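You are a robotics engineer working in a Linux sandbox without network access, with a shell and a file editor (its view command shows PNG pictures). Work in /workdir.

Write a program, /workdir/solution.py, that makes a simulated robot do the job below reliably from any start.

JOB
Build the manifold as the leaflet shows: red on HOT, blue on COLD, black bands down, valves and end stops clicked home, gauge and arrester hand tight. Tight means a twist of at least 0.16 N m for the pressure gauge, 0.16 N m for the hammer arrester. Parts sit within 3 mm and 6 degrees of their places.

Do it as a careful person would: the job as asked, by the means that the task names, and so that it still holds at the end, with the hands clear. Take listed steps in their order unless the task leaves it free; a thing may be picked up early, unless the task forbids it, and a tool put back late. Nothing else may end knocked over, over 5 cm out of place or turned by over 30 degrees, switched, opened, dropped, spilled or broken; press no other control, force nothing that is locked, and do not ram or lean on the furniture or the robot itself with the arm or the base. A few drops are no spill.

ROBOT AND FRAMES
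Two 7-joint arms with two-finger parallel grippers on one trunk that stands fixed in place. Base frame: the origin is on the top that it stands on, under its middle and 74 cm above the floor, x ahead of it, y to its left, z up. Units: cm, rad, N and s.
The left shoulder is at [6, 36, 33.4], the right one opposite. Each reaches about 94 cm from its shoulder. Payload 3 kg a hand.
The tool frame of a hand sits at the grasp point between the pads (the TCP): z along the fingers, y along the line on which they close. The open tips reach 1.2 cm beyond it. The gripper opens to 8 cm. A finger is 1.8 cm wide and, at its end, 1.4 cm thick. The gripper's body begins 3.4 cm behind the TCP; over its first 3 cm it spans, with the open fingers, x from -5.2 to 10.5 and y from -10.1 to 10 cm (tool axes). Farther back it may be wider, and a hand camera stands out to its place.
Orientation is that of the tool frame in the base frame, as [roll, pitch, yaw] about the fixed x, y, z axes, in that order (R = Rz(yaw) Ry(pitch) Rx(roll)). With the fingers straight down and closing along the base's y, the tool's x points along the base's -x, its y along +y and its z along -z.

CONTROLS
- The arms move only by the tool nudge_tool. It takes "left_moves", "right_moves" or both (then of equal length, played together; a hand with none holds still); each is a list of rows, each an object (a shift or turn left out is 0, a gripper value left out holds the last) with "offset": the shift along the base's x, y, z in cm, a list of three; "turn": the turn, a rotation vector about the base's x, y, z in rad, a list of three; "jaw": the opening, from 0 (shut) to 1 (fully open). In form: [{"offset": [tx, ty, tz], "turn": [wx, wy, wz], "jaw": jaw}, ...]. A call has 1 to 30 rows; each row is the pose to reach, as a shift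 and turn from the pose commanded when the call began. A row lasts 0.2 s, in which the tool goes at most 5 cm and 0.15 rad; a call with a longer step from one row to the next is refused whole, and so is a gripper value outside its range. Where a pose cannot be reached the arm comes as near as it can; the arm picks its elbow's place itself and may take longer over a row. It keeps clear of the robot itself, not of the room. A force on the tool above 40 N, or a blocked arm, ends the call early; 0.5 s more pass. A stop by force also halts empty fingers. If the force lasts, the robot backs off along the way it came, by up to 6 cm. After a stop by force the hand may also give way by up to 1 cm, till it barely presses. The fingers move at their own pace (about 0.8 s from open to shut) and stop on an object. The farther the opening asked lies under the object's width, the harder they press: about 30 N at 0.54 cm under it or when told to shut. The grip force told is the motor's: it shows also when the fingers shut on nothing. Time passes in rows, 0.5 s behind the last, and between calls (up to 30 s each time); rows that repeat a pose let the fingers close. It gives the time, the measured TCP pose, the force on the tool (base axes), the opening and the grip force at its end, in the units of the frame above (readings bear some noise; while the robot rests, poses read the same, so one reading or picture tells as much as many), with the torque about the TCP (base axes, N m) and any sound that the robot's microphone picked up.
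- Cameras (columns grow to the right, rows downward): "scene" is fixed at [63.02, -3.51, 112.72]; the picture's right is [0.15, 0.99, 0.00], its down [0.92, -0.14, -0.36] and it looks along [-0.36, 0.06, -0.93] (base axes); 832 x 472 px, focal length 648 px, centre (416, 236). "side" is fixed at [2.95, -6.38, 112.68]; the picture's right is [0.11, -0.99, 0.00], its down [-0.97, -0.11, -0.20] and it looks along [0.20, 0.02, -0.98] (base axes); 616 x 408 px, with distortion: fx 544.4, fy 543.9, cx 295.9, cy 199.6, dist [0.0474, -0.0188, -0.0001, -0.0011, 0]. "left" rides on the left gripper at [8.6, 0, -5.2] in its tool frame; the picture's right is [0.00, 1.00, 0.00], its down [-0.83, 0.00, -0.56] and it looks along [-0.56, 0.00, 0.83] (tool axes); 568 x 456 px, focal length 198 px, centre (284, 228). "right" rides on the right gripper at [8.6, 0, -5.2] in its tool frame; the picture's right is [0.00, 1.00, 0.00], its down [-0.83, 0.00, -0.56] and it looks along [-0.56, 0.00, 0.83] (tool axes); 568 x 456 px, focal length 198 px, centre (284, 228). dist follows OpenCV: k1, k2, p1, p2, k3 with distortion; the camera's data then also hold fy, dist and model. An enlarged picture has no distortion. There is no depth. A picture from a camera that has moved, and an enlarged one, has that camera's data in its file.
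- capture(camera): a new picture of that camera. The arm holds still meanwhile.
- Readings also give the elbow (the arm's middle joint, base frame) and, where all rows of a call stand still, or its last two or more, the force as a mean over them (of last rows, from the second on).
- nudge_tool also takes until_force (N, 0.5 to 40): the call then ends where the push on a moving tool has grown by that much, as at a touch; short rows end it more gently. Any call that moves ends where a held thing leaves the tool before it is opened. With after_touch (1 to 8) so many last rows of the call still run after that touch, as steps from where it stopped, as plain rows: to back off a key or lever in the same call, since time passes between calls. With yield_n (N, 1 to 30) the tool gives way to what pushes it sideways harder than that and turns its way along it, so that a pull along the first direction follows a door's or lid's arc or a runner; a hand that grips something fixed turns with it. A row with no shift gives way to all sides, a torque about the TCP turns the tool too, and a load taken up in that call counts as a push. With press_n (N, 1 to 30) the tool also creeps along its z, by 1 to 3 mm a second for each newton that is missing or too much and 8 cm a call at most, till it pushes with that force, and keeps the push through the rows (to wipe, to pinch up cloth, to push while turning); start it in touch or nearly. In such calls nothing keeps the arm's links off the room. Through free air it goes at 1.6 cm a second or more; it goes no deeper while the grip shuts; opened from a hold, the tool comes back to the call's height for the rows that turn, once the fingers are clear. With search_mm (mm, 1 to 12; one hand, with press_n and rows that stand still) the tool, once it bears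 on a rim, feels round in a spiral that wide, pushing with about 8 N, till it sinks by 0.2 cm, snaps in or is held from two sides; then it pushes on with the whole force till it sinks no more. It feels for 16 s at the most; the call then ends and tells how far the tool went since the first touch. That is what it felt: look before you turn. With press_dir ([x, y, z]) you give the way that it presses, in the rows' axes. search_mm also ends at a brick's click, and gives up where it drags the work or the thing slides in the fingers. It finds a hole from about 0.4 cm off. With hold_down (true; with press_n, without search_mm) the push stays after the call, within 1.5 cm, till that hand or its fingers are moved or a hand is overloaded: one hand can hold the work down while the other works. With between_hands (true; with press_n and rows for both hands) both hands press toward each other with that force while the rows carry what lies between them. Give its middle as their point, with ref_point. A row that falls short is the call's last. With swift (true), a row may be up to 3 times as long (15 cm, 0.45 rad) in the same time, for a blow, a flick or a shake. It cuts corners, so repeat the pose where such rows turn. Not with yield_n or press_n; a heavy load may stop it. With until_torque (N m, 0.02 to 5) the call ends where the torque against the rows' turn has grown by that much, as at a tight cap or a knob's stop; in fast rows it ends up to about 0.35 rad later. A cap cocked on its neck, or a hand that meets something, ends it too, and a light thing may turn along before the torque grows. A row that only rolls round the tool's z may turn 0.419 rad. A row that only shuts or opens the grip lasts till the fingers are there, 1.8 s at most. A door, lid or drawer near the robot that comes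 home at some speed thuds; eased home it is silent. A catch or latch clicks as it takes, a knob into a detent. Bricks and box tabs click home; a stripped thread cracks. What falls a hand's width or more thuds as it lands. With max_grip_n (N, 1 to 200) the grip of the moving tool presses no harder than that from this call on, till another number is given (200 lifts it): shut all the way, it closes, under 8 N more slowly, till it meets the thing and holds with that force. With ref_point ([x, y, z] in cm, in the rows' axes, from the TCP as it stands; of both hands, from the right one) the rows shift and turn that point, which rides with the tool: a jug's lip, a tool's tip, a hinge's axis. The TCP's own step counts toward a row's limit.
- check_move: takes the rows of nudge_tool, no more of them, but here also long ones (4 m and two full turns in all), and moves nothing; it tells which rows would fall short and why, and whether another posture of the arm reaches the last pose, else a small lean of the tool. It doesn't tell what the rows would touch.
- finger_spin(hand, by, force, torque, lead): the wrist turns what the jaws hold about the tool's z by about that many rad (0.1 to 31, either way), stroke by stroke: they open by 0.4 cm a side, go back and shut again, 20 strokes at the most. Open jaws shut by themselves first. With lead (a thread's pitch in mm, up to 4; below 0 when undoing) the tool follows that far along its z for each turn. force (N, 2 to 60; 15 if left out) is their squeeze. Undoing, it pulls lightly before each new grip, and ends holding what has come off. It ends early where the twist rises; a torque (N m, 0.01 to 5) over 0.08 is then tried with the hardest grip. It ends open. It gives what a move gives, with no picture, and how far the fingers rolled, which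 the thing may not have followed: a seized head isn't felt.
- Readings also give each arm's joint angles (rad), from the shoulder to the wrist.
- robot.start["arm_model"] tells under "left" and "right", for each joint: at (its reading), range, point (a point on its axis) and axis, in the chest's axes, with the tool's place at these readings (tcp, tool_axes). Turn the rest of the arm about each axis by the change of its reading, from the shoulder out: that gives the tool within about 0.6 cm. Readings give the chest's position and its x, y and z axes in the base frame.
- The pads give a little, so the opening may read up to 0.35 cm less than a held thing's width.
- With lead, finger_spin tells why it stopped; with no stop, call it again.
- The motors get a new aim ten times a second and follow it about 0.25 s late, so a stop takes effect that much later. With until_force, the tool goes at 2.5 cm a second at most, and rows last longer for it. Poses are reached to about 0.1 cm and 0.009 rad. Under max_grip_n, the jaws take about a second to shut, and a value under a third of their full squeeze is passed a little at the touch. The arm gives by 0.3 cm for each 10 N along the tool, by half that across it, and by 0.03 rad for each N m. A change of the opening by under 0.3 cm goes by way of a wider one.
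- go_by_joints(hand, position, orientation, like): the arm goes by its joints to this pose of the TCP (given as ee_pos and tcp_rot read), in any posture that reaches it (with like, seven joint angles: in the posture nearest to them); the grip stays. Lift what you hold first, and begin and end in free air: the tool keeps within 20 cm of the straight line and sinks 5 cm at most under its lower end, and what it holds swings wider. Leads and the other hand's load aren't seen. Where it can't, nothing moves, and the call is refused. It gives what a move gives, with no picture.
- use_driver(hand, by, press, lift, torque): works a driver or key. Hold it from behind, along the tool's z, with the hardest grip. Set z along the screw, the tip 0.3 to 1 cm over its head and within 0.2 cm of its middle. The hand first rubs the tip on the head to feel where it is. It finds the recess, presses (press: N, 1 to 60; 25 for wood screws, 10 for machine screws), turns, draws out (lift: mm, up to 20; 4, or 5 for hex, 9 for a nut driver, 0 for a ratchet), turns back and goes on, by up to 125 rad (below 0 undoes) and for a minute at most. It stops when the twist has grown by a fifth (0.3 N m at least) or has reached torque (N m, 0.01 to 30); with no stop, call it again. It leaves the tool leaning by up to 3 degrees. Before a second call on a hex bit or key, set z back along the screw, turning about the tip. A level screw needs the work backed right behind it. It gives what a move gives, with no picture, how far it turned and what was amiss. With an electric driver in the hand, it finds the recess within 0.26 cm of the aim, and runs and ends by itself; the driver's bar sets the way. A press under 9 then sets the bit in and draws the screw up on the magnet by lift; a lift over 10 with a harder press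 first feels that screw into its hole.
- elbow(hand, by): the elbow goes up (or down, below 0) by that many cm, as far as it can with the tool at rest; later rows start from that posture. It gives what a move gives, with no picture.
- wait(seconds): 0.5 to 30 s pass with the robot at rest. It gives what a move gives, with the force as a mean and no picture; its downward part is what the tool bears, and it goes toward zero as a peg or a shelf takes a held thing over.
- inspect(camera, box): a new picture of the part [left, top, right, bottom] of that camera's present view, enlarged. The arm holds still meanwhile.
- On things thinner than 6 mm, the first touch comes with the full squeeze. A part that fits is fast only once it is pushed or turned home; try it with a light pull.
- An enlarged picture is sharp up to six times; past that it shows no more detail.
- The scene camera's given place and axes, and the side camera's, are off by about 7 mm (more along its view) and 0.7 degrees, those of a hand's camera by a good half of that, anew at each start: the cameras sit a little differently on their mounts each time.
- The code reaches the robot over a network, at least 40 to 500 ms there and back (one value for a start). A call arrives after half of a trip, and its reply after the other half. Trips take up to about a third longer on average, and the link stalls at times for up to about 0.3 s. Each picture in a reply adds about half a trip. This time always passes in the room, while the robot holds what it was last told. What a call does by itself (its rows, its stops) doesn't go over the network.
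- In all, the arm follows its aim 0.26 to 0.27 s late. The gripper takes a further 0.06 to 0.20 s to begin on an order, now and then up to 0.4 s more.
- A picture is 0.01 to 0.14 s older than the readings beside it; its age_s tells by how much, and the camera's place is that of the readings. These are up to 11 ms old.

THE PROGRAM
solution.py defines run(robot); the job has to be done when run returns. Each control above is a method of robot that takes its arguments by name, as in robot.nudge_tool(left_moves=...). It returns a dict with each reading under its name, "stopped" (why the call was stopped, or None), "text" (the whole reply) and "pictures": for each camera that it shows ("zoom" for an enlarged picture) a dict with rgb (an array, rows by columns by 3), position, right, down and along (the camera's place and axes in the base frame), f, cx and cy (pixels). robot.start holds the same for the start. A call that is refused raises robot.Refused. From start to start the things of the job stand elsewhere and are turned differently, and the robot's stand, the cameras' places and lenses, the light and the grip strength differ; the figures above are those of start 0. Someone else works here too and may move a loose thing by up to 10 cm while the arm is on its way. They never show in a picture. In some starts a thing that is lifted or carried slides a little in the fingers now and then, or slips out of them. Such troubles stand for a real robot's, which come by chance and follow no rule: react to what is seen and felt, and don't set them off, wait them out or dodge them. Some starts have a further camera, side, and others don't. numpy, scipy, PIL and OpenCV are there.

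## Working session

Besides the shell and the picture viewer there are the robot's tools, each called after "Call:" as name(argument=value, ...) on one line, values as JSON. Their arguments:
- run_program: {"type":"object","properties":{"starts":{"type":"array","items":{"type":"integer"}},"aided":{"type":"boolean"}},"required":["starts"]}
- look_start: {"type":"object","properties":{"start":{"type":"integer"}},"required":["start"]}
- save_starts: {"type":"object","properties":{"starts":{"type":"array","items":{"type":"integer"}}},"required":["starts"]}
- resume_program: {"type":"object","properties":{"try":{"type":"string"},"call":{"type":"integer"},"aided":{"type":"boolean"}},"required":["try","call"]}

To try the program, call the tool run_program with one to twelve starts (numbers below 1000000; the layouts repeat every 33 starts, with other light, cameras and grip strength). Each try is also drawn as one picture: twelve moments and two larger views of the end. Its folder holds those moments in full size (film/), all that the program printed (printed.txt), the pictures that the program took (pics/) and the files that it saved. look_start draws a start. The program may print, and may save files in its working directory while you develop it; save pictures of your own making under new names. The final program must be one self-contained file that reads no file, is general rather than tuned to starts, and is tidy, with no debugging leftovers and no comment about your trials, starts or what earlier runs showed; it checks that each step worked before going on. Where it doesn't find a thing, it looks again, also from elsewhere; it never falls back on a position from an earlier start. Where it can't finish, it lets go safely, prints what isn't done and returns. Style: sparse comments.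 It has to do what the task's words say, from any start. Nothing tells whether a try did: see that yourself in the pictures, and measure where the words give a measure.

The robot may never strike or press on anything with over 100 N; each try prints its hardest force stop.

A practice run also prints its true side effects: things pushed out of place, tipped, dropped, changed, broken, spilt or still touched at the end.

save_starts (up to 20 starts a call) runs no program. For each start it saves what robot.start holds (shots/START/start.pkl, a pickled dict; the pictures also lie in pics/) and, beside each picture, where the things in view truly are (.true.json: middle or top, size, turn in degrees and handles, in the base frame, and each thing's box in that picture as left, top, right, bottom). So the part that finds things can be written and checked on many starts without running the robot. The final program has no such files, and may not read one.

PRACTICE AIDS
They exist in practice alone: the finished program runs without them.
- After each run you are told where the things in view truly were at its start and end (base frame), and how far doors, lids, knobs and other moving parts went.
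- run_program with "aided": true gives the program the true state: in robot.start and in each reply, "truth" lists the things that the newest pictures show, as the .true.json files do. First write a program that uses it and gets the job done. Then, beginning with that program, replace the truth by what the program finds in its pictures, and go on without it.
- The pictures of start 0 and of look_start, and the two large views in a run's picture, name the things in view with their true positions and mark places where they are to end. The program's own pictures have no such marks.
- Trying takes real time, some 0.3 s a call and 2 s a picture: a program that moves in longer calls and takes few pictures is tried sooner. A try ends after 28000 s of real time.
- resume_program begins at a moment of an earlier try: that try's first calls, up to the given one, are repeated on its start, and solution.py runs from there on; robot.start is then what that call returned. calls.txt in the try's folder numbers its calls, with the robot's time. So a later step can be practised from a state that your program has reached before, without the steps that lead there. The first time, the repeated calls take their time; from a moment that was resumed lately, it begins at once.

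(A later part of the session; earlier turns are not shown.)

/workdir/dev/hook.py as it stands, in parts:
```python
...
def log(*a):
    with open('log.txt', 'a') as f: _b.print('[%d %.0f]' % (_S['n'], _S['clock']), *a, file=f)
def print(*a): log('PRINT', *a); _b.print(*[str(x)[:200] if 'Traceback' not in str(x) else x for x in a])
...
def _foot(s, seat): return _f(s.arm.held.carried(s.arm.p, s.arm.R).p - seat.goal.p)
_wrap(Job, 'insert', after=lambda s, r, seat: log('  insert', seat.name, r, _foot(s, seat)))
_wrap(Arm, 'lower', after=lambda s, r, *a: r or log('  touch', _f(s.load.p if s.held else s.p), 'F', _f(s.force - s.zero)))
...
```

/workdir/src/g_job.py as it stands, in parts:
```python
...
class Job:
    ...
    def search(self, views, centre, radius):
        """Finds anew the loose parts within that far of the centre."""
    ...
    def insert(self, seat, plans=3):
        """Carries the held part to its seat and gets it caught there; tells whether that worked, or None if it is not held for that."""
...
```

Call:
run_program(starts=[18,21,23,26,28,31,0,1,2,4,5,11], aided=true)

```text
start 18: the program ran to its end; ended at 2119 s after 1252 calls; force stops 0; side effects: none; picture: runs/045_start18/film.png
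truly, at the start (base frame, cm): red riser pipe middle [45.0, -34.5, 4.8], turned -90.0 degrees; blue riser pipe middle [45.0, -27.5, 4.8], turned -90.0 degrees; blue riser pipe middle [45.0, -20.5, 4.8], turned -90.0 degrees; red riser pipe middle [37.5, -34.5, 4.8], turned -90.0 degrees; blue riser pipe middle [37.5, -27.5, 4.8], turned -90.0 degrees; red riser pipe middle [37.5, -20.5, 4.8], turned -90.0 degrees; red stop valve middle [23.5, 39.0, 3.9], turned -90.0 degrees; blue stop valve middle [23.5, 32.0, 3.9], turned -90.0 degrees; blue stop valve middle [23.5, 25.0, 3.9], turned -90.0 degrees; red stop valve middle [31.0, 39.0, 3.9], turned -90.0 degrees; blue stop valve middle [31.0, 32.0, 3.9], turned -90.0 degrees; red stop valve middle [31.0, 25.0, 3.9], turned -90.0 degrees; push-fit end stop middle [14.3, -21.6, 1.2], turned -87.0 degrees; push-fit end stop middle [22.5, -33.5, 2.2], turned 73.0 degrees; push-fit end stop middle [26.1, -41.2, 2.2], turned -40.0 degrees; push-fit end stop middle [49.6, -6.0, 2.2], turned -90.0 degrees
truly, at the end (base frame, cm): red riser pipe middle [37.2, 5.6, 15.7], turned -40.0 degrees; blue riser pipe middle [27.6, -1.3, 15.8], turned -47.0 degrees; blue riser pipe middle [27.6, 5.7, 15.9], turned -48.0 degrees; red riser pipe middle [37.2, -8.4, 15.8], turned -46.0 degrees; blue riser pipe middle [27.7, -8.4, 15.8], turned -57.0 degrees; red riser pipe middle [37.3, -1.3, 15.8], turned -68.0 degrees; red stop valve middle [36.7, -8.3, 10.7], turned -92.0 degrees; blue stop valve middle [27.1, -8.3, 10.7], turned -92.0 degrees; blue stop valve middle [27.1, -1.3, 10.7], turned -92.0 degrees; red stop valve middle [36.7, -1.3, 10.7], turned -89.0 degrees; blue stop valve middle [27.1, 5.7, 10.8], turned -91.0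 degrees; red stop valve middle [36.7, 5.7, 10.7], turned -91.0 degrees; push-fit end stop middle [27.7, -8.4, 19.1], turned -64.0 degrees; push-fit end stop middle [27.6, -1.3, 19.1], turned 92.0 degrees; push-fit end stop middle [27.6, 5.7, 19.2], turned 13.0 degrees; push-fit end stop middle [37.2, 5.6, 19.1], turned 153.0 degrees
arrester on HOT: the arrester is not where it was
The manifold is built.

start 21: the program ran to its end; ended at 1908 s after 1108 calls; force stops 0; side effects: none; picture: runs/045_start21/film.png
truly, at the start (base frame, cm): red riser pipe middle [50.0, -39.5, 4.8], turned -90.0 degrees; blue riser pipe middle [50.0, -32.5, 4.8], turned -90.0 degrees; blue riser pipe middle [50.0, -25.5, 4.8], turned -90.0 degrees; red riser pipe middle [42.5, -39.5, 4.8], turned -90.0 degrees; blue riser pipe middle [42.5, -32.5, 4.8], turned -90.0 degrees; red riser pipe middle [42.5, -25.5, 4.8], turned -90.0 degrees; red stop valve middle [28.5, 34.0, 3.9], turned -90.0 degrees; blue stop valve middle [28.5, 27.0, 3.9], turned -90.0 degrees; blue stop valve middle [29.2, 16.9, 3.9], turned -23.0 degrees; blue stop valve middle [36.0, 27.0, 3.9], turned -90.0 degrees; red stop valve middle [36.0, 20.0, 3.9], turned -90.0 degrees; push-fit end stop middle [25.8, -21.9, 2.2], turned 142.0 degrees; push-fit end stop middle [23.4, -29.8, 2.2], turned 176.0 degrees; push-fit end stop middle [17.2, -37.2, 1.3], turned 36.0 degrees; push-fit end stop middle [31.3, -21.9, 2.2], turned 102.0 degrees; push-fit end stop middle [35.8, -31.1, 2.2], turned -126.0 degrees
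truly, at the end (base frame, cm): red riser pipe middle [42.2, 0.5, 15.7], turned -42.0 degrees; blue riser pipe middle [32.7, -13.5, 15.8], turned -55.0 degrees; blue riser pipe middle [32.6, 0.5, 15.7], turned -52.0 degrees; red riser pipe middle [42.2, -6.5, 15.8], turned -48.0 degrees; blue riser pipe middle [32.7, -6.4, 15.8], turned -46.0 degrees; red riser pipe middle [42.3, -13.4, 15.7], turned -72.0 degrees; red stop valve middle [41.8, -13.5, 10.7], turned -90.0 degrees; blue stop valve middle [32.2, -13.5, 10.7], turned -89.0 degrees; blue stop valve middle [32.2, -6.4, 10.7], turned -91.0 degrees; red stop valve middle [41.7, -6.4, 10.7], turned -92.0 degrees; blue stop valve middle [32.1, 0.5, 10.7], turned -89.0 degrees; red stop valve middle [41.7, 0.6, 10.7], turned -90.0 degrees; push-fit end stop middle [32.8, -6.4, 19.1], turned 116.0 degrees; push-fit end stop middle [42.3, -13.5, 19.1], turned 159.0 degrees; push-fit end stop middle [32.7, -13.5, 19.1], turned 79.0 degrees; push-fit end stop middle [32.6, 0.5, 19.1], turned -91.0 degrees
The manifold is built.

start 23: the program ran to its end; ended at 1842 s after 1061 calls; force stops 0; side effects: mf tip0 is still touched; picture: runs/045_start23/film.png
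truly, at the start (base frame, cm): red riser pipe middle [50.0, -39.5, 4.8], turned -90.0 degrees; blue riser pipe middle [50.0, -32.5, 4.8], turned -90.0 degrees; blue riser pipe middle [50.0, -25.5, 4.8], turned -90.0 degrees; red riser pipe middle [42.5, -39.5, 4.8], turned -90.0 degrees; blue riser pipe middle [42.5, -32.5, 4.8], turned -90.0 degrees; red riser pipe middle [42.5, -25.5, 4.8], turned -90.0 degrees; red stop valve middle [27.6, 34.5, 3.9], turned 107.0 degrees; blue stop valve middle [26.2, 24.7, 3.9], turned 33.0 degrees; blue stop valve middle [28.2, 17.9, 3.9], turned 121.0 degrees; red stop valve middle [37.3, 36.0, 3.9], turned -154.0 degrees; blue stop valve middle [39.3, 27.9, 3.9], turned -82.0 degrees; red stop valve middle [36.0, 20.0, 3.9], turned -90.0 degrees; push-fit end stop middle [14.9, -22.6, 1.3], turned 100.0 degrees; push-fit end stop middle [29.3, -33.1, 2.2], turned 105.0 degrees; push-fit end stop middle [16.8, -35.8, 1.3], turned -54.0 degrees; push-fit end stop middle [36.0, -26.7, 2.2], turned -69.0 degrees
truly, at the end (base frame, cm): red riser pipe middle [42.4, -13.5, 15.9], turned -54.0 degrees; blue riser pipe middle [32.7, -6.4, 15.8], turned -45.0 degrees; blue riser pipe middle [32.7, 0.7, 15.8], turned -62.0 degrees; red riser pipe middle [42.4, 0.6, 15.8], turned -44.0 degrees; blue riser pipe middle [32.8, -13.4, 15.8], turned -56.0 degrees; red riser pipe middle [42.4, -6.5, 15.8], turned -67.0 degrees; red stop valve middle [41.8, -13.4, 10.8], turned -90.0 degrees; blue stop valve middle [32.2, -13.4, 10.7], turned -89.0 degrees; blue stop valve middle [32.2, -6.4, 10.7], turned -93.0 degrees; red stop valve middle [41.8, -6.4, 10.7], turned -90.0 degrees; blue stop valve middle [32.2, 0.6, 10.7], turned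 -91.0 degrees; red stop valve middle [41.8, 0.6, 10.7], turned -90.0 degrees; push-fit end stop middle [32.7, 0.9, 19.2], turned 111.0 degrees; push-fit end stop middle [42.4, -13.6, 19.2], turned 161.0 degrees; push-fit end stop middle [16.8, -35.8, 1.3], turned -54.0 degrees; push-fit end stop middle [42.4, 0.6, 19.1], turned -36.0 degrees
Traceback (most recent call last):
  File "solution.py", line 1928, in run
    try: _run(_Count(robot))
         ~~~~^^^^^^^^^^^^^^^
  File "solution.py", line 1840, in run
    stage()
    ~~~~~^^
  File "solution.py", line 1796, in build
    self.persist(self.fit, seat)
    ~~~~~~~~~~~~^^^^^^^^^^^^^^^^
  File "solution.py", line 1734, in persist
    if not action(seat):
           ~~~~~~^^^^^^
  File "solution.py", line 1749, in fit
    self.make_fast(seat, self.insert(seat))
                         ~~~~~~~~~~~^^^^^^
  File "solution.py", line 1861, in g
    r = f(self, *a, **k)
  File "solution.py", line 1617, in insert
    return self.insert(seat, plans - 1)
           ~~~~~~~~~~~^^^^^^^^^^^^^^^^^
  File "solution.py", line 1862, in g
    if after: after(self, r, *a, **k)
              ~~~~~^^^^^^^^^^^^^^^^^^
TypeError: <lambda>() takes 3 positional arguments but 4 were given

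start 26: the program ran to its end; ended at 1732 s after 1103 calls; force stops 0; side effects: none; picture: runs/045_start26/film.png
truly, at the start (base frame, cm): red riser pipe middle [50.0, -34.5, 4.8], turned -90.0 degrees; blue riser pipe middle [50.0, -27.5, 4.8], turned -90.0 degrees; blue riser pipe middle [50.0, -20.5, 4.8], turned -90.0 degrees; red riser pipe middle [42.5, -34.5, 4.8], turned -90.0 degrees; blue riser pipe middle [42.5, -27.5, 4.8], turned -90.0 degrees; red riser pipe middle [42.5, -20.5, 4.8], turned -90.0 degrees; red stop valve middle [28.5, 39.0, 3.9], turned -90.0 degrees; blue stop valve middle [33.9, 40.4, 3.9], turned 150.0 degrees; blue stop valve middle [28.5, 25.0, 3.9], turned -90.0 degrees; red stop valve middle [41.6, 36.3, 3.9], turned -58.0 degrees; blue stop valve middle [36.0, 32.0, 3.9], turned -90.0 degrees; red stop valve middle [39.6, 24.5, 3.9], turned 139.0 degrees; push-fit end stop middle [19.2, -18.9, 1.3], turned -1.0 degrees; push-fit end stop middle [25.2, -27.9, 2.2], turned 5.0 degrees; push-fit end stop middle [22.6, -34.4, 2.2], turned -21.0 degrees; push-fit end stop middle [37.1, -18.4, 2.2], turned -92.0 degrees
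truly, at the end (base frame, cm): red riser pipe middle [42.1, -1.3, 15.8], turned -46.0 degrees; blue riser pipe middle [32.6, -8.5, 15.9], turned -57.0 degrees; blue riser pipe middle [32.4, 5.6, 15.7], turned -51.0 degrees; red riser pipe middle [42.0, 5.9, 15.9], turned -40.0 degrees; blue riser pipe middle [32.5, -1.3, 15.8], turned -50.0 degrees; red riser pipe middle [42.2, -8.2, 15.8], turned -76.0 degrees; red stop valve middle [41.7, -8.2, 10.7], turned -90.0 degrees; blue stop valve middle [32.1, -8.4, 10.8], turned -89.0 degrees; blue stop valve middle [32.0, -1.4, 10.7], turned -92.0 degrees; red stop valve middle [41.5, 5.8, 10.8], turned -91.0 degrees; blue stop valve middle [31.9, 5.6, 10.7], turned -89.0 degrees; red stop valve middle [41.6, -1.3, 10.8], turned -87.0 degrees; push-fit end stop middle [32.6, -8.6, 19.2], turned 87.0 degrees; push-fit end stop middle [32.4, 5.5, 19.1], turned 40.0 degrees; push-fit end stop middle [32.5, -1.3, 19.1], turned -2.0 degrees; push-fit end stop middle [42.2, -8.1, 19.1], turned -122.0 degrees
The manifold is built.

start 28: the program ran to its end; ended at 2189 s after 1142 calls; force stops 0; side effects: none; picture: runs/045_start28/film.png
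truly, at the start (base frame, cm): red riser pipe middle [50.0, -34.5, 4.8], turned -90.0 degrees; blue riser pipe middle [50.0, -27.5, 4.8], turned -90.0 degrees; blue riser pipe middle [50.0, -20.5, 4.8], turned -90.0 degrees; red riser pipe middle [42.5, -34.5, 4.8], turned -90.0 degrees; blue riser pipe middle [42.5, -27.5, 4.8], turned -90.0 degrees; red riser pipe middle [42.5, -20.5, 4.8], turned -90.0 degrees; red stop valve middle [28.5, 39.0, 3.9], turned -90.0 degrees; blue stop valve middle [28.5, 32.0, 3.9], turned -90.0 degrees; blue stop valve middle [28.5, 25.0, 3.9], turned -90.0 degrees; red stop valve middle [38.4, 39.8, 3.9], turned 50.0 degrees; blue stop valve middle [36.0, 32.0, 3.9], turned -90.0 degrees; red stop valve middle [36.0, 25.0, 3.9], turned -90.0 degrees; push-fit end stop middle [27.5, -20.5, 2.2], turned -90.0 degrees; push-fit end stop middle [25.0, -28.6, 2.2], turned -2.0 degrees; push-fit end stop middle [18.7, -32.6, 1.1], turned 91.0 degrees; push-fit end stop middle [31.8, -18.2, 2.2], turned 72.0 degrees
truly, at the end (base frame, cm): red riser pipe middle [42.3, -1.2, 15.9], turned -46.0 degrees; blue riser pipe middle [32.8, -1.3, 15.9], turned -46.0 degrees; blue riser pipe middle [32.7, -8.3, 15.7], turned -62.0 degrees; red riser pipe middle [42.4, -8.4, 15.8], turned -55.0 degrees; blue riser pipe middle [32.7, 5.7, 15.7], turned -47.0 degrees; red riser pipe middle [42.3, 5.6, 15.8], turned -67.0 degrees; red stop valve middle [41.8, -8.3, 10.7], turned -90.0 degrees; blue stop valve middle [32.2, -8.3, 10.7], turned -91.0 degrees; blue stop valve middle [32.2, -1.3, 10.8], turned -90.0 degrees; red stop valve middle [41.8, -1.3, 10.8], turned -90.0 degrees; blue stop valve middle [32.2, 5.7, 10.7], turned -92.0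 degrees; red stop valve middle [41.8, 5.7, 10.7], turned -91.0 degrees; push-fit end stop middle [42.4, -8.4, 19.1], turned -56.0 degrees; push-fit end stop middle [32.8, -1.3, 19.2], turned 87.0 degrees; push-fit end stop middle [32.7, -8.3, 19.1], turned 71.0 degrees; push-fit end stop middle [32.7, 5.7, 19.1], turned 95.0 degrees
The manifold is built.

start 31: the program ran to its end; ended at 1636 s after 1098 calls; force stops 0; side effects: none; picture: runs/045_start31/film.png
truly, at the start (base frame, cm): red riser pipe middle [45.0, -34.5, 4.8], turned -90.0 degrees; blue riser pipe middle [45.0, -27.5, 4.8], turned -90.0 degrees; blue riser pipe middle [45.0, -20.5, 4.8], turned -90.0 degrees; red riser pipe middle [37.5, -34.5, 4.8], turned -90.0 degrees; blue riser pipe middle [37.5, -27.5, 4.8], turned -90.0 degrees; red riser pipe middle [37.5, -20.5, 4.8], turned -90.0 degrees; red stop valve middle [22.1, 38.3, 3.9], turned -118.0 degrees; blue stop valve middle [23.5, 32.0, 3.9], turned -90.0 degrees; blue stop valve middle [23.5, 25.0, 3.9], turned -90.0 degrees; red stop valve middle [31.0, 39.0, 3.9], turned -90.0 degrees; blue stop valve middle [31.0, 32.0, 3.9], turned -90.0 degrees; red stop valve middle [31.0, 25.0, 3.9], turned -90.0 degrees; push-fit end stop middle [19.0, -22.2, 2.2], turned -9.0 degrees; push-fit end stop middle [9.8, -17.0, 1.3], turned 122.0 degrees; push-fit end stop middle [17.7, -40.4, 2.2], turned -119.0 degrees; push-fit end stop middle [32.7, -18.0, 2.2], turned 179.0 degrees
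truly, at the end (base frame, cm): red riser pipe middle [37.3, -1.3, 15.9], turned -40.0 degrees; blue riser pipe middle [27.6, -1.4, 15.7], turned -42.0 degrees; blue riser pipe middle [27.6, 5.6, 15.9], turned -46.0 degrees; red riser pipe middle [37.3, -8.2, 15.8], turned -46.0 degrees; blue riser pipe middle [27.5, -8.2, 15.8], turned -57.0 degrees; red riser pipe middle [37.1, 5.7, 15.8], turned -63.0 degrees; red stop valve middle [36.7, -8.2, 10.7], turned -90.0 degrees; blue stop valve middle [27.1, -8.3, 10.7], turned -90.0 degrees; blue stop valve middle [27.1, -1.3, 10.7], turned -92.0 degrees; red stop valve middle [36.7, -1.3, 10.8], turned -90.0 degrees; blue stop valve middle [27.0, 5.7, 10.8], turned -91.0 degrees; red stop valve middle [36.6, 5.8, 10.7], turned -93.0 degrees; push-fit end stop middle [27.6, -1.4, 19.1], turned 40.0 degrees; push-fit end stop middle [27.6, 5.6, 19.2], turned 141.0 degrees; push-fit end stop middle [27.5, -8.2, 19.2], turned -165.0 degrees; push-fit end stop middle [37.3, -8.2, 19.1], turned 162.0 degrees
The manifold is built.

start 0: the program ran to its end; ended at 2425 s after 1228 calls; force stops 0; side effects: none; picture: runs/045_start0/film.png
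truly, at the start (base frame, cm): red riser pipe middle [45.0, -34.5, 4.8], turned -90.0 degrees; blue riser pipe middle [45.0, -27.5, 4.8], turned -90.0 degrees; blue riser pipe middle [45.0, -20.5, 4.8], turned -90.0 degrees; red riser pipe middle [37.5, -34.5, 4.8], turned -90.0 degrees; blue riser pipe middle [37.5, -27.5, 4.8], turned -90.0 degrees; red riser pipe middle [37.5, -20.5, 4.8], turned -90.0 degrees; red stop valve middle [23.5, 39.0, 3.9], turned -90.0 degrees; blue stop valve middle [23.5, 32.0, 3.9], turned -90.0 degrees; blue stop valve middle [23.5, 25.0, 3.9], turned -90.0 degrees; red stop valve middle [31.0, 39.0, 3.9], turned -90.0 degrees; blue stop valve middle [31.0, 32.0, 3.9], turned -90.0 degrees; red stop valve middle [31.0, 25.0, 3.9], turned -90.0 degrees; push-fit end stop middle [21.1, -21.1, 2.2], turned 85.0 degrees; push-fit end stop middle [22.5, -27.5, 2.2], turned -90.0 degrees; push-fit end stop middle [17.3, -36.8, 2.2], turned 126.0 degrees; push-fit end stop middle [28.9, -19.0, 2.2], turned 105.0 degrees
truly, at the end (base frame, cm): red riser pipe middle [37.3, 5.5, 15.7], turned -36.0 degrees; blue riser pipe middle [27.7, 5.6, 15.9], turned -37.0 degrees; blue riser pipe middle [27.7, -1.5, 15.7], turned -53.0 degrees; red riser pipe middle [37.3, -8.4, 15.8], turned -47.0 degrees; blue riser pipe middle [27.7, -8.5, 15.7], turned -57.0 degrees; red riser pipe middle [37.2, -1.5, 15.8], turned -68.0 degrees; red stop valve middle [36.8, -8.4, 10.7], turned -91.0 degrees; blue stop valve middle [27.2, -8.5, 10.7], turned -88.0 degrees; blue stop valve middle [27.2, -1.4, 10.7], turned -91.0 degrees; red stop valve middle [36.8, -1.5, 10.7], turned -88.0 degrees; blue stop valve middle [27.2, 5.6, 10.8], turned -92.0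 degrees; red stop valve middle [36.8, 5.5, 10.7], turned -90.0 degrees; push-fit end stop middle [27.7, -1.5, 19.1], turned 143.0 degrees; push-fit end stop middle [27.7, 5.6, 19.2], turned -66.0 degrees; push-fit end stop middle [27.7, -8.5, 19.1], turned 90.0 degrees; push-fit end stop middle [37.3, -8.4, 19.1], turned 134.0 degrees
end stop 2 on HOT: the end stop slipped out of the fingers
The manifold is built.

start 1: the program ran to its end; ended at 2068 s after 1106 calls; force stops 0; side effects: none; picture: runs/045_start1/film.png
truly, at the start (base frame, cm): red riser pipe middle [45.0, -34.5, 4.8], turned -90.0 degrees; blue riser pipe middle [45.0, -27.5, 4.8], turned -90.0 degrees; blue riser pipe middle [45.0, -20.5, 4.8], turned -90.0 degrees; red riser pipe middle [37.5, -34.5, 4.8], turned -90.0 degrees; blue riser pipe middle [37.5, -27.5, 4.8], turned -90.0 degrees; red riser pipe middle [37.5, -20.5, 4.8], turned -90.0 degrees; red stop valve middle [23.5, 39.0, 3.9], turned -90.0 degrees; blue stop valve middle [23.5, 32.0, 3.9], turned -90.0 degrees; blue stop valve middle [23.5, 25.0, 3.9], turned -90.0 degrees; red stop valve middle [35.9, 39.1, 3.9], turned -34.0 degrees; blue stop valve middle [32.4, 32.0, 3.9], turned -69.0 degrees; red stop valve middle [33.8, 26.2, 3.9], turned 97.0 degrees; push-fit end stop middle [18.3, -21.4, 2.2], turned 159.0 degrees; push-fit end stop middle [22.5, -27.5, 2.2], turned -90.0 degrees; push-fit end stop middle [4.1, -19.1, 1.3], turned 39.0 degrees; push-fit end stop middle [48.4, -18.2, 2.2], turned -23.0 degrees
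truly, at the end (base frame, cm): red riser pipe middle [37.2, -1.4, 15.7], turned -41.0 degrees; blue riser pipe middle [27.6, -1.3, 15.9], turned -41.0 degrees; blue riser pipe middle [27.6, 5.6, 15.7], turned -47.0 degrees; red riser pipe middle [37.2, -8.3, 15.7], turned -50.0 degrees; blue riser pipe middle [27.6, -8.4, 15.8], turned -57.0 degrees; red riser pipe middle [37.2, 5.6, 15.7], turned -62.0 degrees; red stop valve middle [36.8, -8.3, 10.7], turned -90.0 degrees; blue stop valve middle [27.2, -8.3, 10.7], turned -93.0 degrees; blue stop valve middle [27.1, -1.3, 10.8], turned -91.0 degrees; red stop valve middle [36.7, 5.7, 10.7], turned -91.0 degrees; blue stop valve middle [27.1, 5.7, 10.7], turned -93.0 degrees; red stop valve middle [36.7, -1.3, 10.7], turned -91.0 degrees; push-fit end stop middle [27.6, -1.3, 19.2], turned 123.0 degrees; push-fit end stop middle [27.6, 5.6, 19.1], turned -52.0 degrees; push-fit end stop middle [27.6, -8.4, 19.1], turned 43.0 degrees; push-fit end stop middle [37.2, -8.3, 19.1], turned 20.0 degrees
The manifold is built.

start 2: the program ran to its end; ended at 1804 s after 1117 calls; force stops 0; side effects: none; picture: runs/045_start2/film.png
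truly, at the start (base frame, cm): red riser pipe middle [50.0, -34.5, 4.8], turned -90.0 degrees; blue riser pipe middle [50.0, -27.5, 4.8], turned -90.0 degrees; blue riser pipe middle [50.0, -20.5, 4.8], turned -90.0 degrees; red riser pipe middle [42.5, -34.5, 4.8], turned -90.0 degrees; blue riser pipe middle [42.5, -27.5, 4.8], turned -90.0 degrees; red riser pipe middle [42.5, -20.5, 4.8], turned -90.0 degrees; red stop valve middle [27.1, 40.2, 3.9], turned -124.0 degrees; blue stop valve middle [28.5, 32.0, 3.9], turned -90.0 degrees; blue stop valve middle [28.5, 25.0, 3.9], turned -90.0 degrees; red stop valve middle [35.7, 40.7, 3.9], turned -156.0 degrees; blue stop valve middle [36.0, 32.0, 3.9], turned -90.0 degrees; red stop valve middle [36.0, 25.0, 3.9], turned -90.0 degrees; push-fit end stop middle [27.5, -20.5, 2.2], turned -90.0 degrees; push-fit end stop middle [31.6, -27.9, 2.2], turned -84.0 degrees; push-fit end stop middle [24.2, -33.6, 2.2], turned 24.0 degrees; push-fit end stop middle [36.9, -16.9, 2.2], turned 152.0 degrees
truly, at the end (base frame, cm): red riser pipe middle [42.0, -0.8, 15.8], turned -46.0 degrees; blue riser pipe middle [32.3, -0.9, 15.8], turned -45.0 degrees; blue riser pipe middle [32.2, 6.0, 15.8], turned -51.0 degrees; red riser pipe middle [41.7, 6.2, 15.8], turned -41.0 degrees; blue riser pipe middle [32.5, -8.0, 15.8], turned -62.0 degrees; red riser pipe middle [42.1, -7.9, 15.7], turned -78.0 degrees; red stop valve middle [41.5, -7.8, 10.7], turned -92.0 degrees; blue stop valve middle [31.9, -8.0, 10.7], turned -89.0 degrees; blue stop valve middle [31.8, -1.0, 10.7], turned -91.0 degrees; red stop valve middle [41.4, -0.8, 10.7], turned -85.0 degrees; blue stop valve middle [31.7, 6.0, 10.7], turned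 -91.0 degrees; red stop valve middle [41.3, 6.2, 10.7], turned -87.0 degrees; push-fit end stop middle [32.2, 5.9, 19.1], turned -34.0 degrees; push-fit end stop middle [42.1, -7.9, 19.1], turned -35.0 degrees; push-fit end stop middle [32.5, -7.9, 19.2], turned -12.0 degrees; push-fit end stop middle [32.3, -0.9, 19.1], turned 174.0 degrees
The manifold is built.

start 4: the program ran to its end; ended at 2057 s after 1146 calls; force stops 0; side effects: none; picture: runs/045_start4/film.png
truly, at the start (base frame, cm): red riser pipe middle [50.0, -34.5, 4.8], turned -90.0 degrees; blue riser pipe middle [50.0, -27.5, 4.8], turned -90.0 degrees; blue riser pipe middle [50.0, -20.5, 4.8], turned -90.0 degrees; red riser pipe middle [42.5, -34.5, 4.8], turned -90.0 degrees; blue riser pipe middle [42.5, -27.5, 4.8], turned -90.0 degrees; red riser pipe middle [42.5, -20.5, 4.8], turned -90.0 degrees; red stop valve middle [28.5, 39.0, 3.9], turned -90.0 degrees; blue stop valve middle [28.8, 44.6, 3.9], turned -162.0 degrees; blue stop valve middle [25.5, 25.7, 3.9], turned 63.0 degrees; red stop valve middle [36.0, 39.0, 3.9], turned -90.0 degrees; blue stop valve middle [39.1, 34.0, 3.9], turned -95.0 degrees; red stop valve middle [36.0, 25.0, 3.9], turned -90.0 degrees; push-fit end stop middle [23.9, -17.6, 2.2], turned -71.0 degrees; push-fit end stop middle [18.5, -23.2, 1.2], turned -91.0 degrees; push-fit end stop middle [27.5, -37.4, 2.2], turned -21.0 degrees; push-fit end stop middle [43.7, -17.0, 2.2], turned 176.0 degrees
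truly, at the end (base frame, cm): red riser pipe middle [42.2, 5.6, 15.7], turned -41.0 degrees; blue riser pipe middle [32.9, -8.4, 15.8], turned -56.0 degrees; blue riser pipe middle [32.6, 5.6, 15.8], turned -52.0 degrees; red riser pipe middle [42.3, -1.3, 15.8], turned -45.0 degrees; blue riser pipe middle [32.6, -1.3, 15.8], turned -52.0 degrees; red riser pipe middle [42.3, -8.4, 15.8], turned -72.0 degrees; red stop valve middle [41.8, -8.3, 10.7], turned -90.0 degrees; blue stop valve middle [32.2, -8.4, 10.7], turned -89.0 degrees; blue stop valve middle [32.1, -1.4, 10.7], turned -91.0 degrees; red stop valve middle [41.7, -1.3, 10.7], turned -92.0 degrees; blue stop valve middle [32.1, 5.6, 10.7], turned -88.0 degrees; red stop valve middle [41.7, 5.7, 10.7], turned -89.0 degrees; push-fit end stop middle [42.3, -1.3, 19.1], turned -27.0 degrees; push-fit end stop middle [32.9, -8.4, 19.1], turned 155.0 degrees; push-fit end stop middle [32.6, 5.6, 19.2], turned 33.0 degrees; push-fit end stop middle [32.6, -1.3, 19.2], turned -175.0 degrees
end stop 3 on COLD: the end stop is not where it was
The manifold is built.

start 5: the program ran to its end; ended at 1883 s after 1234 calls; force stops 0; side effects: none; picture: runs/045_start5/film.png
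truly, at the start (base frame, cm): red riser pipe middle [45.0, -34.5, 4.8], turned -90.0 degrees; blue riser pipe middle [45.0, -27.5, 4.8], turned -90.0 degrees; blue riser pipe middle [45.0, -20.5, 4.8], turned -90.0 degrees; red riser pipe middle [37.5, -34.5, 4.8], turned -90.0 degrees; blue riser pipe middle [37.5, -27.5, 4.8], turned -90.0 degrees; red riser pipe middle [37.5, -20.5, 4.8], turned -90.0 degrees; red stop valve middle [23.5, 39.0, 3.9], turned -90.0 degrees; blue stop valve middle [23.5, 32.0, 3.9], turned -90.0 degrees; blue stop valve middle [23.5, 25.0, 3.9], turned -90.0 degrees; red stop valve middle [31.0, 39.0, 3.9], turned -90.0 degrees; blue stop valve middle [31.0, 32.0, 3.9], turned -90.0 degrees; red stop valve middle [30.9, 26.3, 3.9], turned 30.0 degrees; push-fit end stop middle [11.2, -21.4, 1.3], turned -123.0 degrees; push-fit end stop middle [23.6, -28.2, 2.2], turned 39.0 degrees; push-fit end stop middle [25.0, -40.2, 2.2], turned 103.0 degrees; push-fit end stop middle [29.0, -20.5, 2.2], turned -90.0 degrees
truly, at the end (base frame, cm): red riser pipe middle [37.3, 5.6, 15.8], turned -36.0 degrees; blue riser pipe middle [27.7, -1.4, 15.8], turned -41.0 degrees; blue riser pipe middle [27.7, 5.6, 15.8], turned -46.0 degrees; red riser pipe middle [37.4, -8.3, 15.7], turned -50.0 degrees; blue riser pipe middle [27.8, -8.5, 15.9], turned -58.0 degrees; red riser pipe middle [37.4, -1.3, 15.9], turned -67.0 degrees; red stop valve middle [36.9, -8.3, 10.7], turned -91.0 degrees; blue stop valve middle [27.3, -8.4, 10.8], turned -88.0 degrees; blue stop valve middle [27.2, -1.3, 10.7], turned -91.0 degrees; red stop valve middle [36.7, 5.7, 10.7], turned -89.0 degrees; blue stop valve middle [27.1, 5.7, 10.7], turned -91.0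 degrees; red stop valve middle [36.8, -1.3, 10.8], turned -85.0 degrees; push-fit end stop middle [27.8, -8.5, 19.2], turned 131.0 degrees; push-fit end stop middle [27.7, -1.4, 19.1], turned 63.0 degrees; push-fit end stop middle [37.3, -1.3, 19.2], turned -118.0 degrees; push-fit end stop middle [37.3, 5.6, 19.1], turned -71.0 degrees
valve 1 on HOT: the valve slipped out of the fingers
The manifold is built.

start 11: the program ran to its end; ended at 1951 s after 1181 calls; force stops 0; side effects: none; picture: runs/045_start11/film.png
truly, at the start (base frame, cm): red riser pipe middle [45.0, -34.5, 4.8], turned -90.0 degrees; blue riser pipe middle [45.0, -27.5, 4.8], turned -90.0 degrees; blue riser pipe middle [45.0, -20.5, 4.8], turned -90.0 degrees; red riser pipe middle [37.5, -34.5, 4.8], turned -90.0 degrees; blue riser pipe middle [37.5, -27.5, 4.8], turned -90.0 degrees; red riser pipe middle [37.5, -20.5, 4.8], turned -90.0 degrees; red stop valve middle [23.5, 39.0, 3.9], turned -90.0 degrees; blue stop valve middle [23.5, 32.0, 3.9], turned -90.0 degrees; blue stop valve middle [23.5, 25.0, 3.9], turned -90.0 degrees; red stop valve middle [31.0, 39.0, 3.9], turned -90.0 degrees; blue stop valve middle [31.0, 32.0, 3.9], turned -90.0 degrees; red stop valve middle [34.7, 25.9, 3.9], turned 143.0 degrees; push-fit end stop middle [18.9, -21.5, 2.2], turned 10.0 degrees; push-fit end stop middle [23.5, -28.4, 2.2], turned -179.0 degrees; push-fit end stop middle [17.8, -40.0, 2.2], turned -90.0 degrees; push-fit end stop middle [41.0, -22.0, 2.2], turned 1.0 degrees
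truly, at the end (base frame, cm): red riser pipe middle [37.4, -1.3, 15.8], turned -41.0 degrees; blue riser pipe middle [27.6, 5.5, 15.7], turned -36.0 degrees; blue riser pipe middle [27.7, -1.4, 15.8], turned -52.0 degrees; red riser pipe middle [37.4, -8.4, 15.8], turned -51.0 degrees; blue riser pipe middle [27.7, -8.4, 15.8], turned -57.0 degrees; red riser pipe middle [37.3, 5.6, 15.8], turned -62.0 degrees; red stop valve middle [36.8, -8.4, 10.7], turned -90.0 degrees; blue stop valve middle [27.2, -8.4, 10.7], turned -90.0 degrees; blue stop valve middle [27.2, -1.4, 10.7], turned -91.0 degrees; red stop valve middle [36.7, 5.7, 10.7], turned -92.0 degrees; blue stop valve middle [27.1, 5.6, 10.7], turned -91.0 degrees; red stop valve middle [36.8, -1.4, 10.7], turned -89.0 degrees; push-fit end stop middle [27.6, 5.5, 19.1], turned 39.0 degrees; push-fit end stop middle [37.4, -8.4, 19.1], turned -71.0 degrees; push-fit end stop middle [27.7, -8.4, 19.1], turned -170.0 degrees; push-fit end stop middle [27.8, -1.5, 19.1], turned 105.0 degrees
end stop 3 on COLD: the end stop is not where it was
The manifold is built.
```

```bash
cd /workdir; sed -i "s/_wrap(Job, 'insert', after=lambda s, r, seat:/_wrap(Job, 'insert', after=lambda s, r, seat, *a:/" dev/hook.py; cp -r src src_045
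python3 - <<'E'
import glob,re,numpy as np
rows=[]
for f in sorted(glob.glob('runs/045_*/log.txt')):
    for l in open(f):
        m=re.search(r'inspect v(\d+) (.*?) (True|False) d (\S+) r (\S+) m(\S+)(?: \| T (\S+) y(\S+) t(\d+))?',l)
        if m:
            d,r=np.array(eval(m[4])),np.array(eval(m[5])); T=np.array(eval(m[7])) if m[7] else None
            big=np.hypot(*d[:2])>.17 or (np.linalg.norm(r)>3 and 'arr' not in m[2]) or (T is not None and (np.hypot(*T[:2])>.17 or ('valve' in m[2] and abs(int(m[8])+90)>2)))
            if big: print(f.split('/')[1][4:],l.strip()[:150])
E
```

```text
start0 [580 1304] inspect v63 valve 1 on COLD True d -0.00,0.00,0.15 r -0.06,-0.05,-20.67 m0.75 | T -0.03,0.03,0.12 y-90 t0
start0 [580 1304] inspect v63 valve 3 on COLD True d 0.00,0.01,0.02 r -0.14,0.14,4.31 m0.78 | T 0.01,-0.07,0.02 y-88 t1
start0 [618 1373] inspect v72 valve 1 on COLD True d 0.00,-0.02,0.13 r 0.09,-0.07,-19.70 m0.81 | T -0.03,-0.16,0.12 y-72 t0
start0 [654 1428] inspect v81 valve 1 on COLD True d 0.03,0.02,0.08 r 0.43,0.78,36.66 m0.78 | T 0.11,-0.36,0.12 y-54 t0
start0 [695 1492] inspect v93 valve 3 on COLD True d 0.01,0.01,-0.04 r 0.26,0.42,3.46 m0.77 | T 0.03,-0.06,0.02 y-88 t0
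start1 [549 1173] inspect v63 valve 1 on COLD True d -0.01,0.01,-0.03 r 0.84,-0.08,-1.62 m0.70 | T -0.04,0.01,0.03 y-93 t1
start1 [549 1173] inspect v63 valve 2 on COLD True d 0.03,-0.04,0.11 r 1.10,0.33,12.43 m0.79 | T -0.00,0.01,0.13 y-92 t2
start1 [549 1173] inspect v63 valve 3 on COLD True d -0.00,-0.02,0.04 r 0.01,0.05,5.07 m0.74 | T -0.06,0.01,0.03 y-89 t1
start1 [598 1250] inspect v72 valve 1 on COLD True d 0.02,0.00,-0.01 r 0.93,1.10,-2.28 m0.79 | T 0.02,-0.04,0.03 y-93 t1
start1 [598 1250] inspect v72 valve 3 on COLD True d 0.01,-0.01,0.03 r 0.32,0.35,-4.04 m0.83 | T -0.01,-0.04,0.03 y-93 t0
start18 [536 1090] inspect v63 valve 2 on HOT True d -0.03,-0.00,0.05 r -0.30,-0.36,-7.39 m0.80 | T 0.03,0.04,0.03 y-97 t1
start18 [1249 2114] inspect v133 end stop 3 on HOT True d -0.14,-0.13,-0.07 r -1.50,0.29,0.01 m0.81
start2 [413 839] inspect v48 valve 1 on HOT True d -0.00,-0.05,0.04 r 1.14,0.00,1.21 m0.78 | T -0.03,-0.08,0.12 y-87 t1
start2 [413 839] inspect v48 valve 2 on HOT True d 0.06,0.01,-0.05 r -0.61,1.81,3.19 m0.78 | T 0.06,0.02,0.02 y-85 t2
start2 [833 1420] inspect v87 riser 3 on COLD True d -0.08,0.16,0.19 r -0.58,-0.01,-0.00 m0.96 | T -0.09,0.09,0.05 y-61 t1
start2 [1082 1755] inspect v108 end stop 3 on COLD True d -0.03,0.42,-0.03 r -0.14,0.57,0.00 m0.83 | T -0.09,0.39,0.10 y-11 t2
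start21 [398 923] inspect v48 valve 2 on HOT True d 0.02,-0.01,0.06 r 0.35,0.40,-3.14 m0.79 | T 0.03,0.03,0.13 y-92 t0
start21 [554 1140] inspect v63 valve 2 on COLD True d -0.01,0.01,0.03 r -0.12,-0.57,5.18 m0.83 | T -0.13,0.08,0.03 y-91 t0
start21 [1104 1900] inspect v117 end stop 2 on COLD True d 0.03,0.22,-0.08 r 0.97,0.65,-0.01 m0.78 | T 0.13,0.10,0.00 y116 t0
start23 [613 1209] inspect v63 valve 2 on COLD True d -0.05,0.03,-0.03 r -0.21,-0.31,7.15 m0.81 | T -0.03,0.02,0.03 y-89 t0
start23 [613 1209] inspect v63 valve 3 on COLD True d 0.01,-0.04,0.02 r -0.64,-0.07,4.64 m0.78 | T -0.02,0.02,0.03 y-89 t0
start23 [642 1250] inspect v69 valve 2 on COLD True d -0.02,0.00,-0.08 r -0.64,-0.45,-2.66 m0.78 | T -0.04,0.03,0.03 y-93 t0
start26 [257 623] inspect v33 arrester on HOT True d 0.22,0.02,-0.03 r 0.32,-3.84,-0.01 m0.79
start26 [412 826] inspect v48 valve 1 on HOT True d 0.01,-0.02,0.10 r -0.09,-0.00,-3.01 m0.81 | T -0.00,0.05,0.13 y-91 t0
start26 [412 826] inspect v48 valve 2 on HOT True d -0.02,-0.01,0.08 r 0.01,0.14,1.95 m0.81 | T -0.01,-0.05,0.13 y-87 t0
start26 [572 1038] inspect v63 valve 2 on COLD True d 0.02,-0.01,0.05 r 0.32,-0.04,13.57 m0.79 | T -0.01,0.02,0.03 y-91 t1
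start26 [602 1077] inspect v69 valve 2 on COLD True d -0.01,-0.03,-0.02 r -0.32,-0.11,-3.90 m0.73 | T -0.02,0.03,0.03 y-92 t0
start26 [1100 1728] inspect v114 end stop 2 on COLD True d -0.01,0.20,0.08 r 0.50,0.22,0.00 m0.72 | T -0.02,0.12,0.00 y-2 t0
start26 [1100 1728] inspect v114 end stop 3 on COLD True d -0.00,-0.07,0.10 r 0.53,0.75,0.01 m0.72 | T -0.05,-0.18,0.10 y87 t1
start28 [571 1285] inspect v63 valve 3 on COLD True d 0.01,-0.03,-0.08 r 0.08,0.21,5.35 m0.81 | T -0.08,-0.07,0.03 y-90 t1
start28 [1138 2179] inspect v117 end stop 3 on HOT True d 0.10,-0.14,0.14 r -0.75,-0.46,-0.00 m0.78 | T 0.07,-0.16,0.00 y-56 t0
start31 [398 766] inspect v48 valve 1 on HOT True d 0.00,-0.06,0.05 r 0.86,0.11,-3.93 m0.78 | T -0.08,-0.04,0.03 y-93 t1
start31 [552 951] inspect v63 valve 2 on COLD True d 0.00,-0.03,-0.04 r 0.57,0.14,18.14 m0.77 | T -0.02,0.03,0.03 y-92 t1
start31 [552 951] inspect v63 valve 3 on COLD True d -0.01,0.01,0.07 r -0.69,-0.52,4.64 m0.73 | T -0.05,0.03,0.03 y-90 t0
start31 [1094 1628] inspect v114 end stop 2 on HOT True d 0.14,-0.11,0.05 r -0.99,1.07,-0.00 m0.92
start31 [1094 1628] inspect v114 end stop 3 on COLD True d -0.21,0.03,-0.04 r -1.43,0.69,-0.00 m0.89 | T -0.15,0.11,0.10 y-165 t1
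start4 [256 706] inspect v33 arrester on HOT True d 0.28,-0.02,-0.03 r -0.30,-4.79,-0.00 m0.83
start4 [564 1170] inspect v63 valve 2 on COLD True d 0.02,-0.00,0.06 r -0.46,0.05,7.74 m0.79 | T -0.08,-0.01,0.02 y-91 t1
start4 [1142 2048] inspect v121 end stop 3 on COLD True d 0.19,-0.06,-0.09 r -1.12,0.75,-0.00 m0.86 | T 0.19,-0.00,0.00 y155 t1
start5 [448 869] inspect v53 valve 2 on HOT True d -0.01,0.00,0.07 r -0.25,-0.18,8.98 m0.77 | T -0.07,-0.13,0.13 y-80 t0
start5 [483 913] inspect v60 valve 2 on HOT True d -0.01,-0.02,0.11 r 0.00,1.09,8.21 m0.82 | T -0.01,-0.15,0.13 y-81 t0
start5 [518 953] inspect v68 valve 2 on HOT True d 0.00,-0.01,0.09 r -0.30,0.59,4.00 m0.84 | T -0.02,-0.05,0.13 y-85 t0
start5 [518 953] inspect v68 valve 3 on HOT True d 0.03,0.01,-0.03 r -0.01,0.81,-3.09 m0.80 | T 0.03,0.05,0.03 y-91 t0
start5 [924 1474] inspect v107 riser 3 on COLD True d 0.03,0.15,0.21 r -1.14,1.00,0.00 m0.93 | T 0.10,0.17,0.15 y-57 t1
start5 [956 1519] inspect v112 riser 3 on COLD True d 0.00,0.18,0.12 r -0.84,-0.10,-0.00 m0.98 | T -0.00,0.17,0.15 y-58 t1
start5 [1199 1839] inspect v133 end stop 2 on COLD True d -0.16,0.09,-0.14 r 0.12,1.84,-0.00 m0.91 | T -0.06,-0.03,0.00 y63 t0
start5 [1199 1839] inspect v133 end stop 3 on COLD True d -0.18,0.33,-0.04 r -1.25,0.85,-0.00 m0.86 | T -0.10,0.27,0.10 y131 t1
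```

```bash
cd /workdir && tail -32 runs/045_start23/log.txt | grep -v '^ ' | cut -c1-190; for s in 0 1 2 4 5 11 18 21 23 26 28 31; do echo $s $(grep -c GRASP runs/045_start$s/log.txt) $(grep -c SEARCH runs/045_start$s/log.txt) $(grep -c "cannot follow" runs/045_start$s/log.txt) $(grep -c "touch" runs/045_start$s/log.txt) $(grep -c "insert.*False" runs/045_start$s/log.txt) $(grep -c "stopped:" runs/045_start$s/log.txt); done
```

```text
[1009 1771] GRASP right end(14.92,-22.60,0.00 m0.83) y1.31 l0.75 cost 2.7 open 3.5
[1020 1789]   held end(-1.28,-0.00,1.22 ax 0.69,-0.00,-0.73 m0.95) w 2.24
[1027 1798]   hold v105 True d -0.22,-0.00,-0.19 -0.00,-8.67,-0.00 m1.00 y1.53 l0.76
[1033 1802]   hold v106 True d -0.01,-0.00,0.00 -0.00,-0.18,-0.00 m1.00 y1.54 l0.91
[1041 1815]   touch 32.76,0.69,19.60 F -0.90,-0.08,-0.64
[1061 1842] PRINT Traceback (most recent call last):
TypeError: <lambda>() takes 3 positional arguments but 4 were given

[1061 1842] end
0 24 0 0 6 1 3
1 22 1 0 10 0 3
2 21 4 0 10 0 7
4 23 1 0 9 0 4
5 25 1 0 8 0 6
11 23 0 0 6 1 4
18 26 4 0 11 0 7
21 22 1 3 5 0 4
23 19 2 35 10 0 4
26 21 2 0 6 0 5
28 22 1 0 9 0 3
31 21 1 0 7 0 4
```

```bash
cd /workdir && awk -F'[][ ]' '$2>=360 && $2<=520' runs/045_start5/log.txt | cut -c1-170; echo; awk -F'[][ ]' '$2>=1082' runs/045_start2/log.txt | grep -v "end stop [12]\|3 on HOT" | cut -c1-170; echo; grep "cannot follow\|GRASP right end" runs/045_start23/log.txt | cut -c1-200 | awk 'NR<7 || NR>33'
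```

```text
[366 763]   hold v46 True d -0.07,-0.00,0.27 0.01,0.31,0.00 m0.96 y3.13 l0.45
[372 772]   touch 37.32,-1.34,9.47 F -0.25,-0.01,0.27
[388 793]   insert valve 2 on HOT True -0.02,0.02,-0.07
[391 796] GRASP left rval(24.03,39.00,0.90 m0.88) y-0.35 l0.75 cost 4.6 open 3.7
[402 816]   held rval(-3.81,-0.00,4.14 ax 0.69,-0.00,-0.73 m0.89) w 2.32
[410 824]   hold v50 True d -0.21,-0.00,0.17 -0.50,-0.24,0.49 m0.88 y-0.31 l0.76
[415 832]   touch 37.43,-8.26,9.25 F -1.41,-0.02,1.78
[434 856]   insert valve 3 on HOT True 0.07,-0.02,0.05
[448 869] inspect v53 valve 1 on HOT True d -0.00,-0.01,-0.01 r -0.13,-0.19,-0.75 m0.77 | T -0.11,-0.03,0.03 y-89 t0
[448 869] inspect v53 valve 2 on HOT True d -0.01,0.00,0.07 r -0.25,-0.18,8.98 m0.77 | T -0.07,-0.13,0.13 y-80 t0
[448 869] inspect v53 valve 3 on HOT True d 0.01,0.01,-0.09 r 0.08,0.24,-1.41 m0.80 | T -0.02,0.07,0.03 y-91 t1
[449 869] GRASP left rval(37.36,-1.28,7.75 m0.77) y-1.50 l-0.00 cost 0.2 open 3.7
[461 888]   held rval(0.02,-0.00,5.54 ax 0.00,0.00,-1.00 m0.93) w 2.37
[466 892]   press_home True -3.00,1.14,3.36 -0.03,0.01,0.08
[483 913]   track -0.07,-0.01,0.00 0.0058
[483 913] inspect v60 valve 1 on HOT True d 0.02,-0.00,0.01 r -0.10,0.13,0.95 m0.83 | T -0.06,-0.05,0.03 y-89 t0
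[483 913] inspect v60 valve 2 on HOT True d -0.01,-0.02,0.11 r 0.00,1.09,8.21 m0.82 | T -0.01,-0.15,0.13 y-81 t0
[483 913] inspect v60 valve 3 on HOT True d 0.03,0.03,-0.04 r 0.23,0.61,-2.06 m0.77 | T 0.04,0.05,0.03 y-91 t1
[484 913] GRASP left rval(37.25,-1.27,7.79 m0.82) y-1.51 l-0.00 cost 0.2 open 3.7
[495 930]   held rval(0.01,-0.00,5.57 ax 0.00,-0.00,-1.00 m0.92) w 2.35
[503 937]   press_home True 2.31,0.02,0.17 0.02,0.06,0.08
[518 953] inspect v68 valve 1 on HOT True d 0.02,0.00,0.01 r -0.02,0.52,0.37 m0.83 | T -0.07,-0.05,0.03 y-89 t0
[518 953] inspect v68 valve 2 on HOT True d 0.00,-0.01,0.09 r -0.30,0.59,4.00 m0.84 | T -0.02,-0.05,0.13 y-85 t0
[518 953] inspect v68 valve 3 on HOT True d 0.03,0.01,-0.03 r -0.01,0.81,-3.09 m0.80 | T 0.03,0.05,0.03 y-91 t0
[520 957] GRASP left bval(31.52,31.93,0.90 m0.80) y-0.09 l0.45 cost 1.9 open 3.7

[1082 1755] inspect v108 end stop 3 on COLD True d -0.03,0.42,-0.03 r -0.14,0.57,0.00 m0.83 | T -0.09,0.39,0.10 y-11 t2
[1083 1755] GRASP right end(32.44,-7.58,17.82 m0.83) y1.57 l0.00 cost 0.0 open 3.5
[1094 1772]   held end(0.03,0.00,1.39 ax 0.00,0.00,-1.00 m0.94) w 2.22
[1096 1775]   press_home True -0.38,0.93,2.70 -0.01,0.07,-0.03
[1102 1784]   joints right -0.02,0.43,0.81,1.56,0.00,1.60,0.79 49.06,3.11,35.14 y0.01 l0.45 roll -1.47
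[1113 1796] inspect v113 end stop 3 on COLD True d -0.03,0.08,-0.01 r 0.67,0.94,0.00 m0.84 | T 0.01,0.09,0.10 y-12 t1
[1117 1804] PRINT The manifold is built.
[1117 1804] end

[121 181]   cannot follow right 23.88,-35.07,27.00 y0.39 l0.92 roll -0.50 ["row 4 (row 4: the arm would meet the robot's body; short by 1.6 cm and 0.0 rad; another posture of the arm rea"] -0.36,-0.46
[122 181]   cannot follow right 28.37,-34.84,27.00 y0.39 l0.92 roll -0.47 ["row 4 (row 4: the arm would meet the robot's body; short by 1.6 cm and 0.0 rad; another posture of the arm rea"] -0.36,-0.46
[123 181]   cannot follow right 33.36,-34.58,27.00 y0.39 l0.92 roll -0.44 ["row 4 (row 4: the arm would meet the robot's body; short by 1.4 cm and 0.0 rad; another posture of the arm rea"] -0.36,-0.46
[125 183]   cannot follow right 23.76,-36.68,27.00 y-0.48 l0.88 roll -1.15 ["row 4 (row 4: the arm would meet the robot's body; short by 1.7 cm and 0.0 rad; another posture of the arm rea"] -0.36,-0.4
[126 183]   cannot follow right 28.26,-36.86,27.00 y-0.48 l0.88 roll -1.18 ["row 4 (row 4: the arm would meet the robot's body; short by 1.7 cm and 0.0 rad; another posture of the arm rea"] -0.36,-0.4
[127 183]   cannot follow right 33.26,-37.05,27.00 y-0.48 l0.88 roll -1.21 ["row 4 (row 4: the arm would meet the robot's body; short by 1.7 cm and 0.0 rad; another posture of the arm rea"] -0.36,-0.4
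[157 193]   cannot follow right 23.92,-35.72,27.00 y0.02 l0.96 roll -0.79 ["row 4 (row 4: the arm would meet the robot's body; short by 0.4 cm and 0.0 rad; another posture of the arm rea"] -0.36,-0.46
[158 193]   cannot follow right 28.42,-35.65,27.00 y0.02 l0.96 roll -0.79 ["row 4 (row 4: the arm would meet the robot's body; short by 0.4 cm and 0.0 rad; another posture of the arm rea"] -0.36,-0.46
[902 1619] GRASP right end(36.02,-26.65,0.90 m0.80) y1.05 l0.15 cost 0.8 open 3.5
[935 1666] GRASP right end(34.00,-32.48,0.90 m0.83) y0.70 l0.30 cost 1.3 open 3.5
[970 1716] GRASP right end(29.28,-33.04,0.90 m0.76) y0.44 l0.45 cost 1.8 open 3.5
[1009 1771] GRASP right end(14.92,-22.60,0.00 m0.83) y1.31 l0.75 cost 2.7 open 3.5
```

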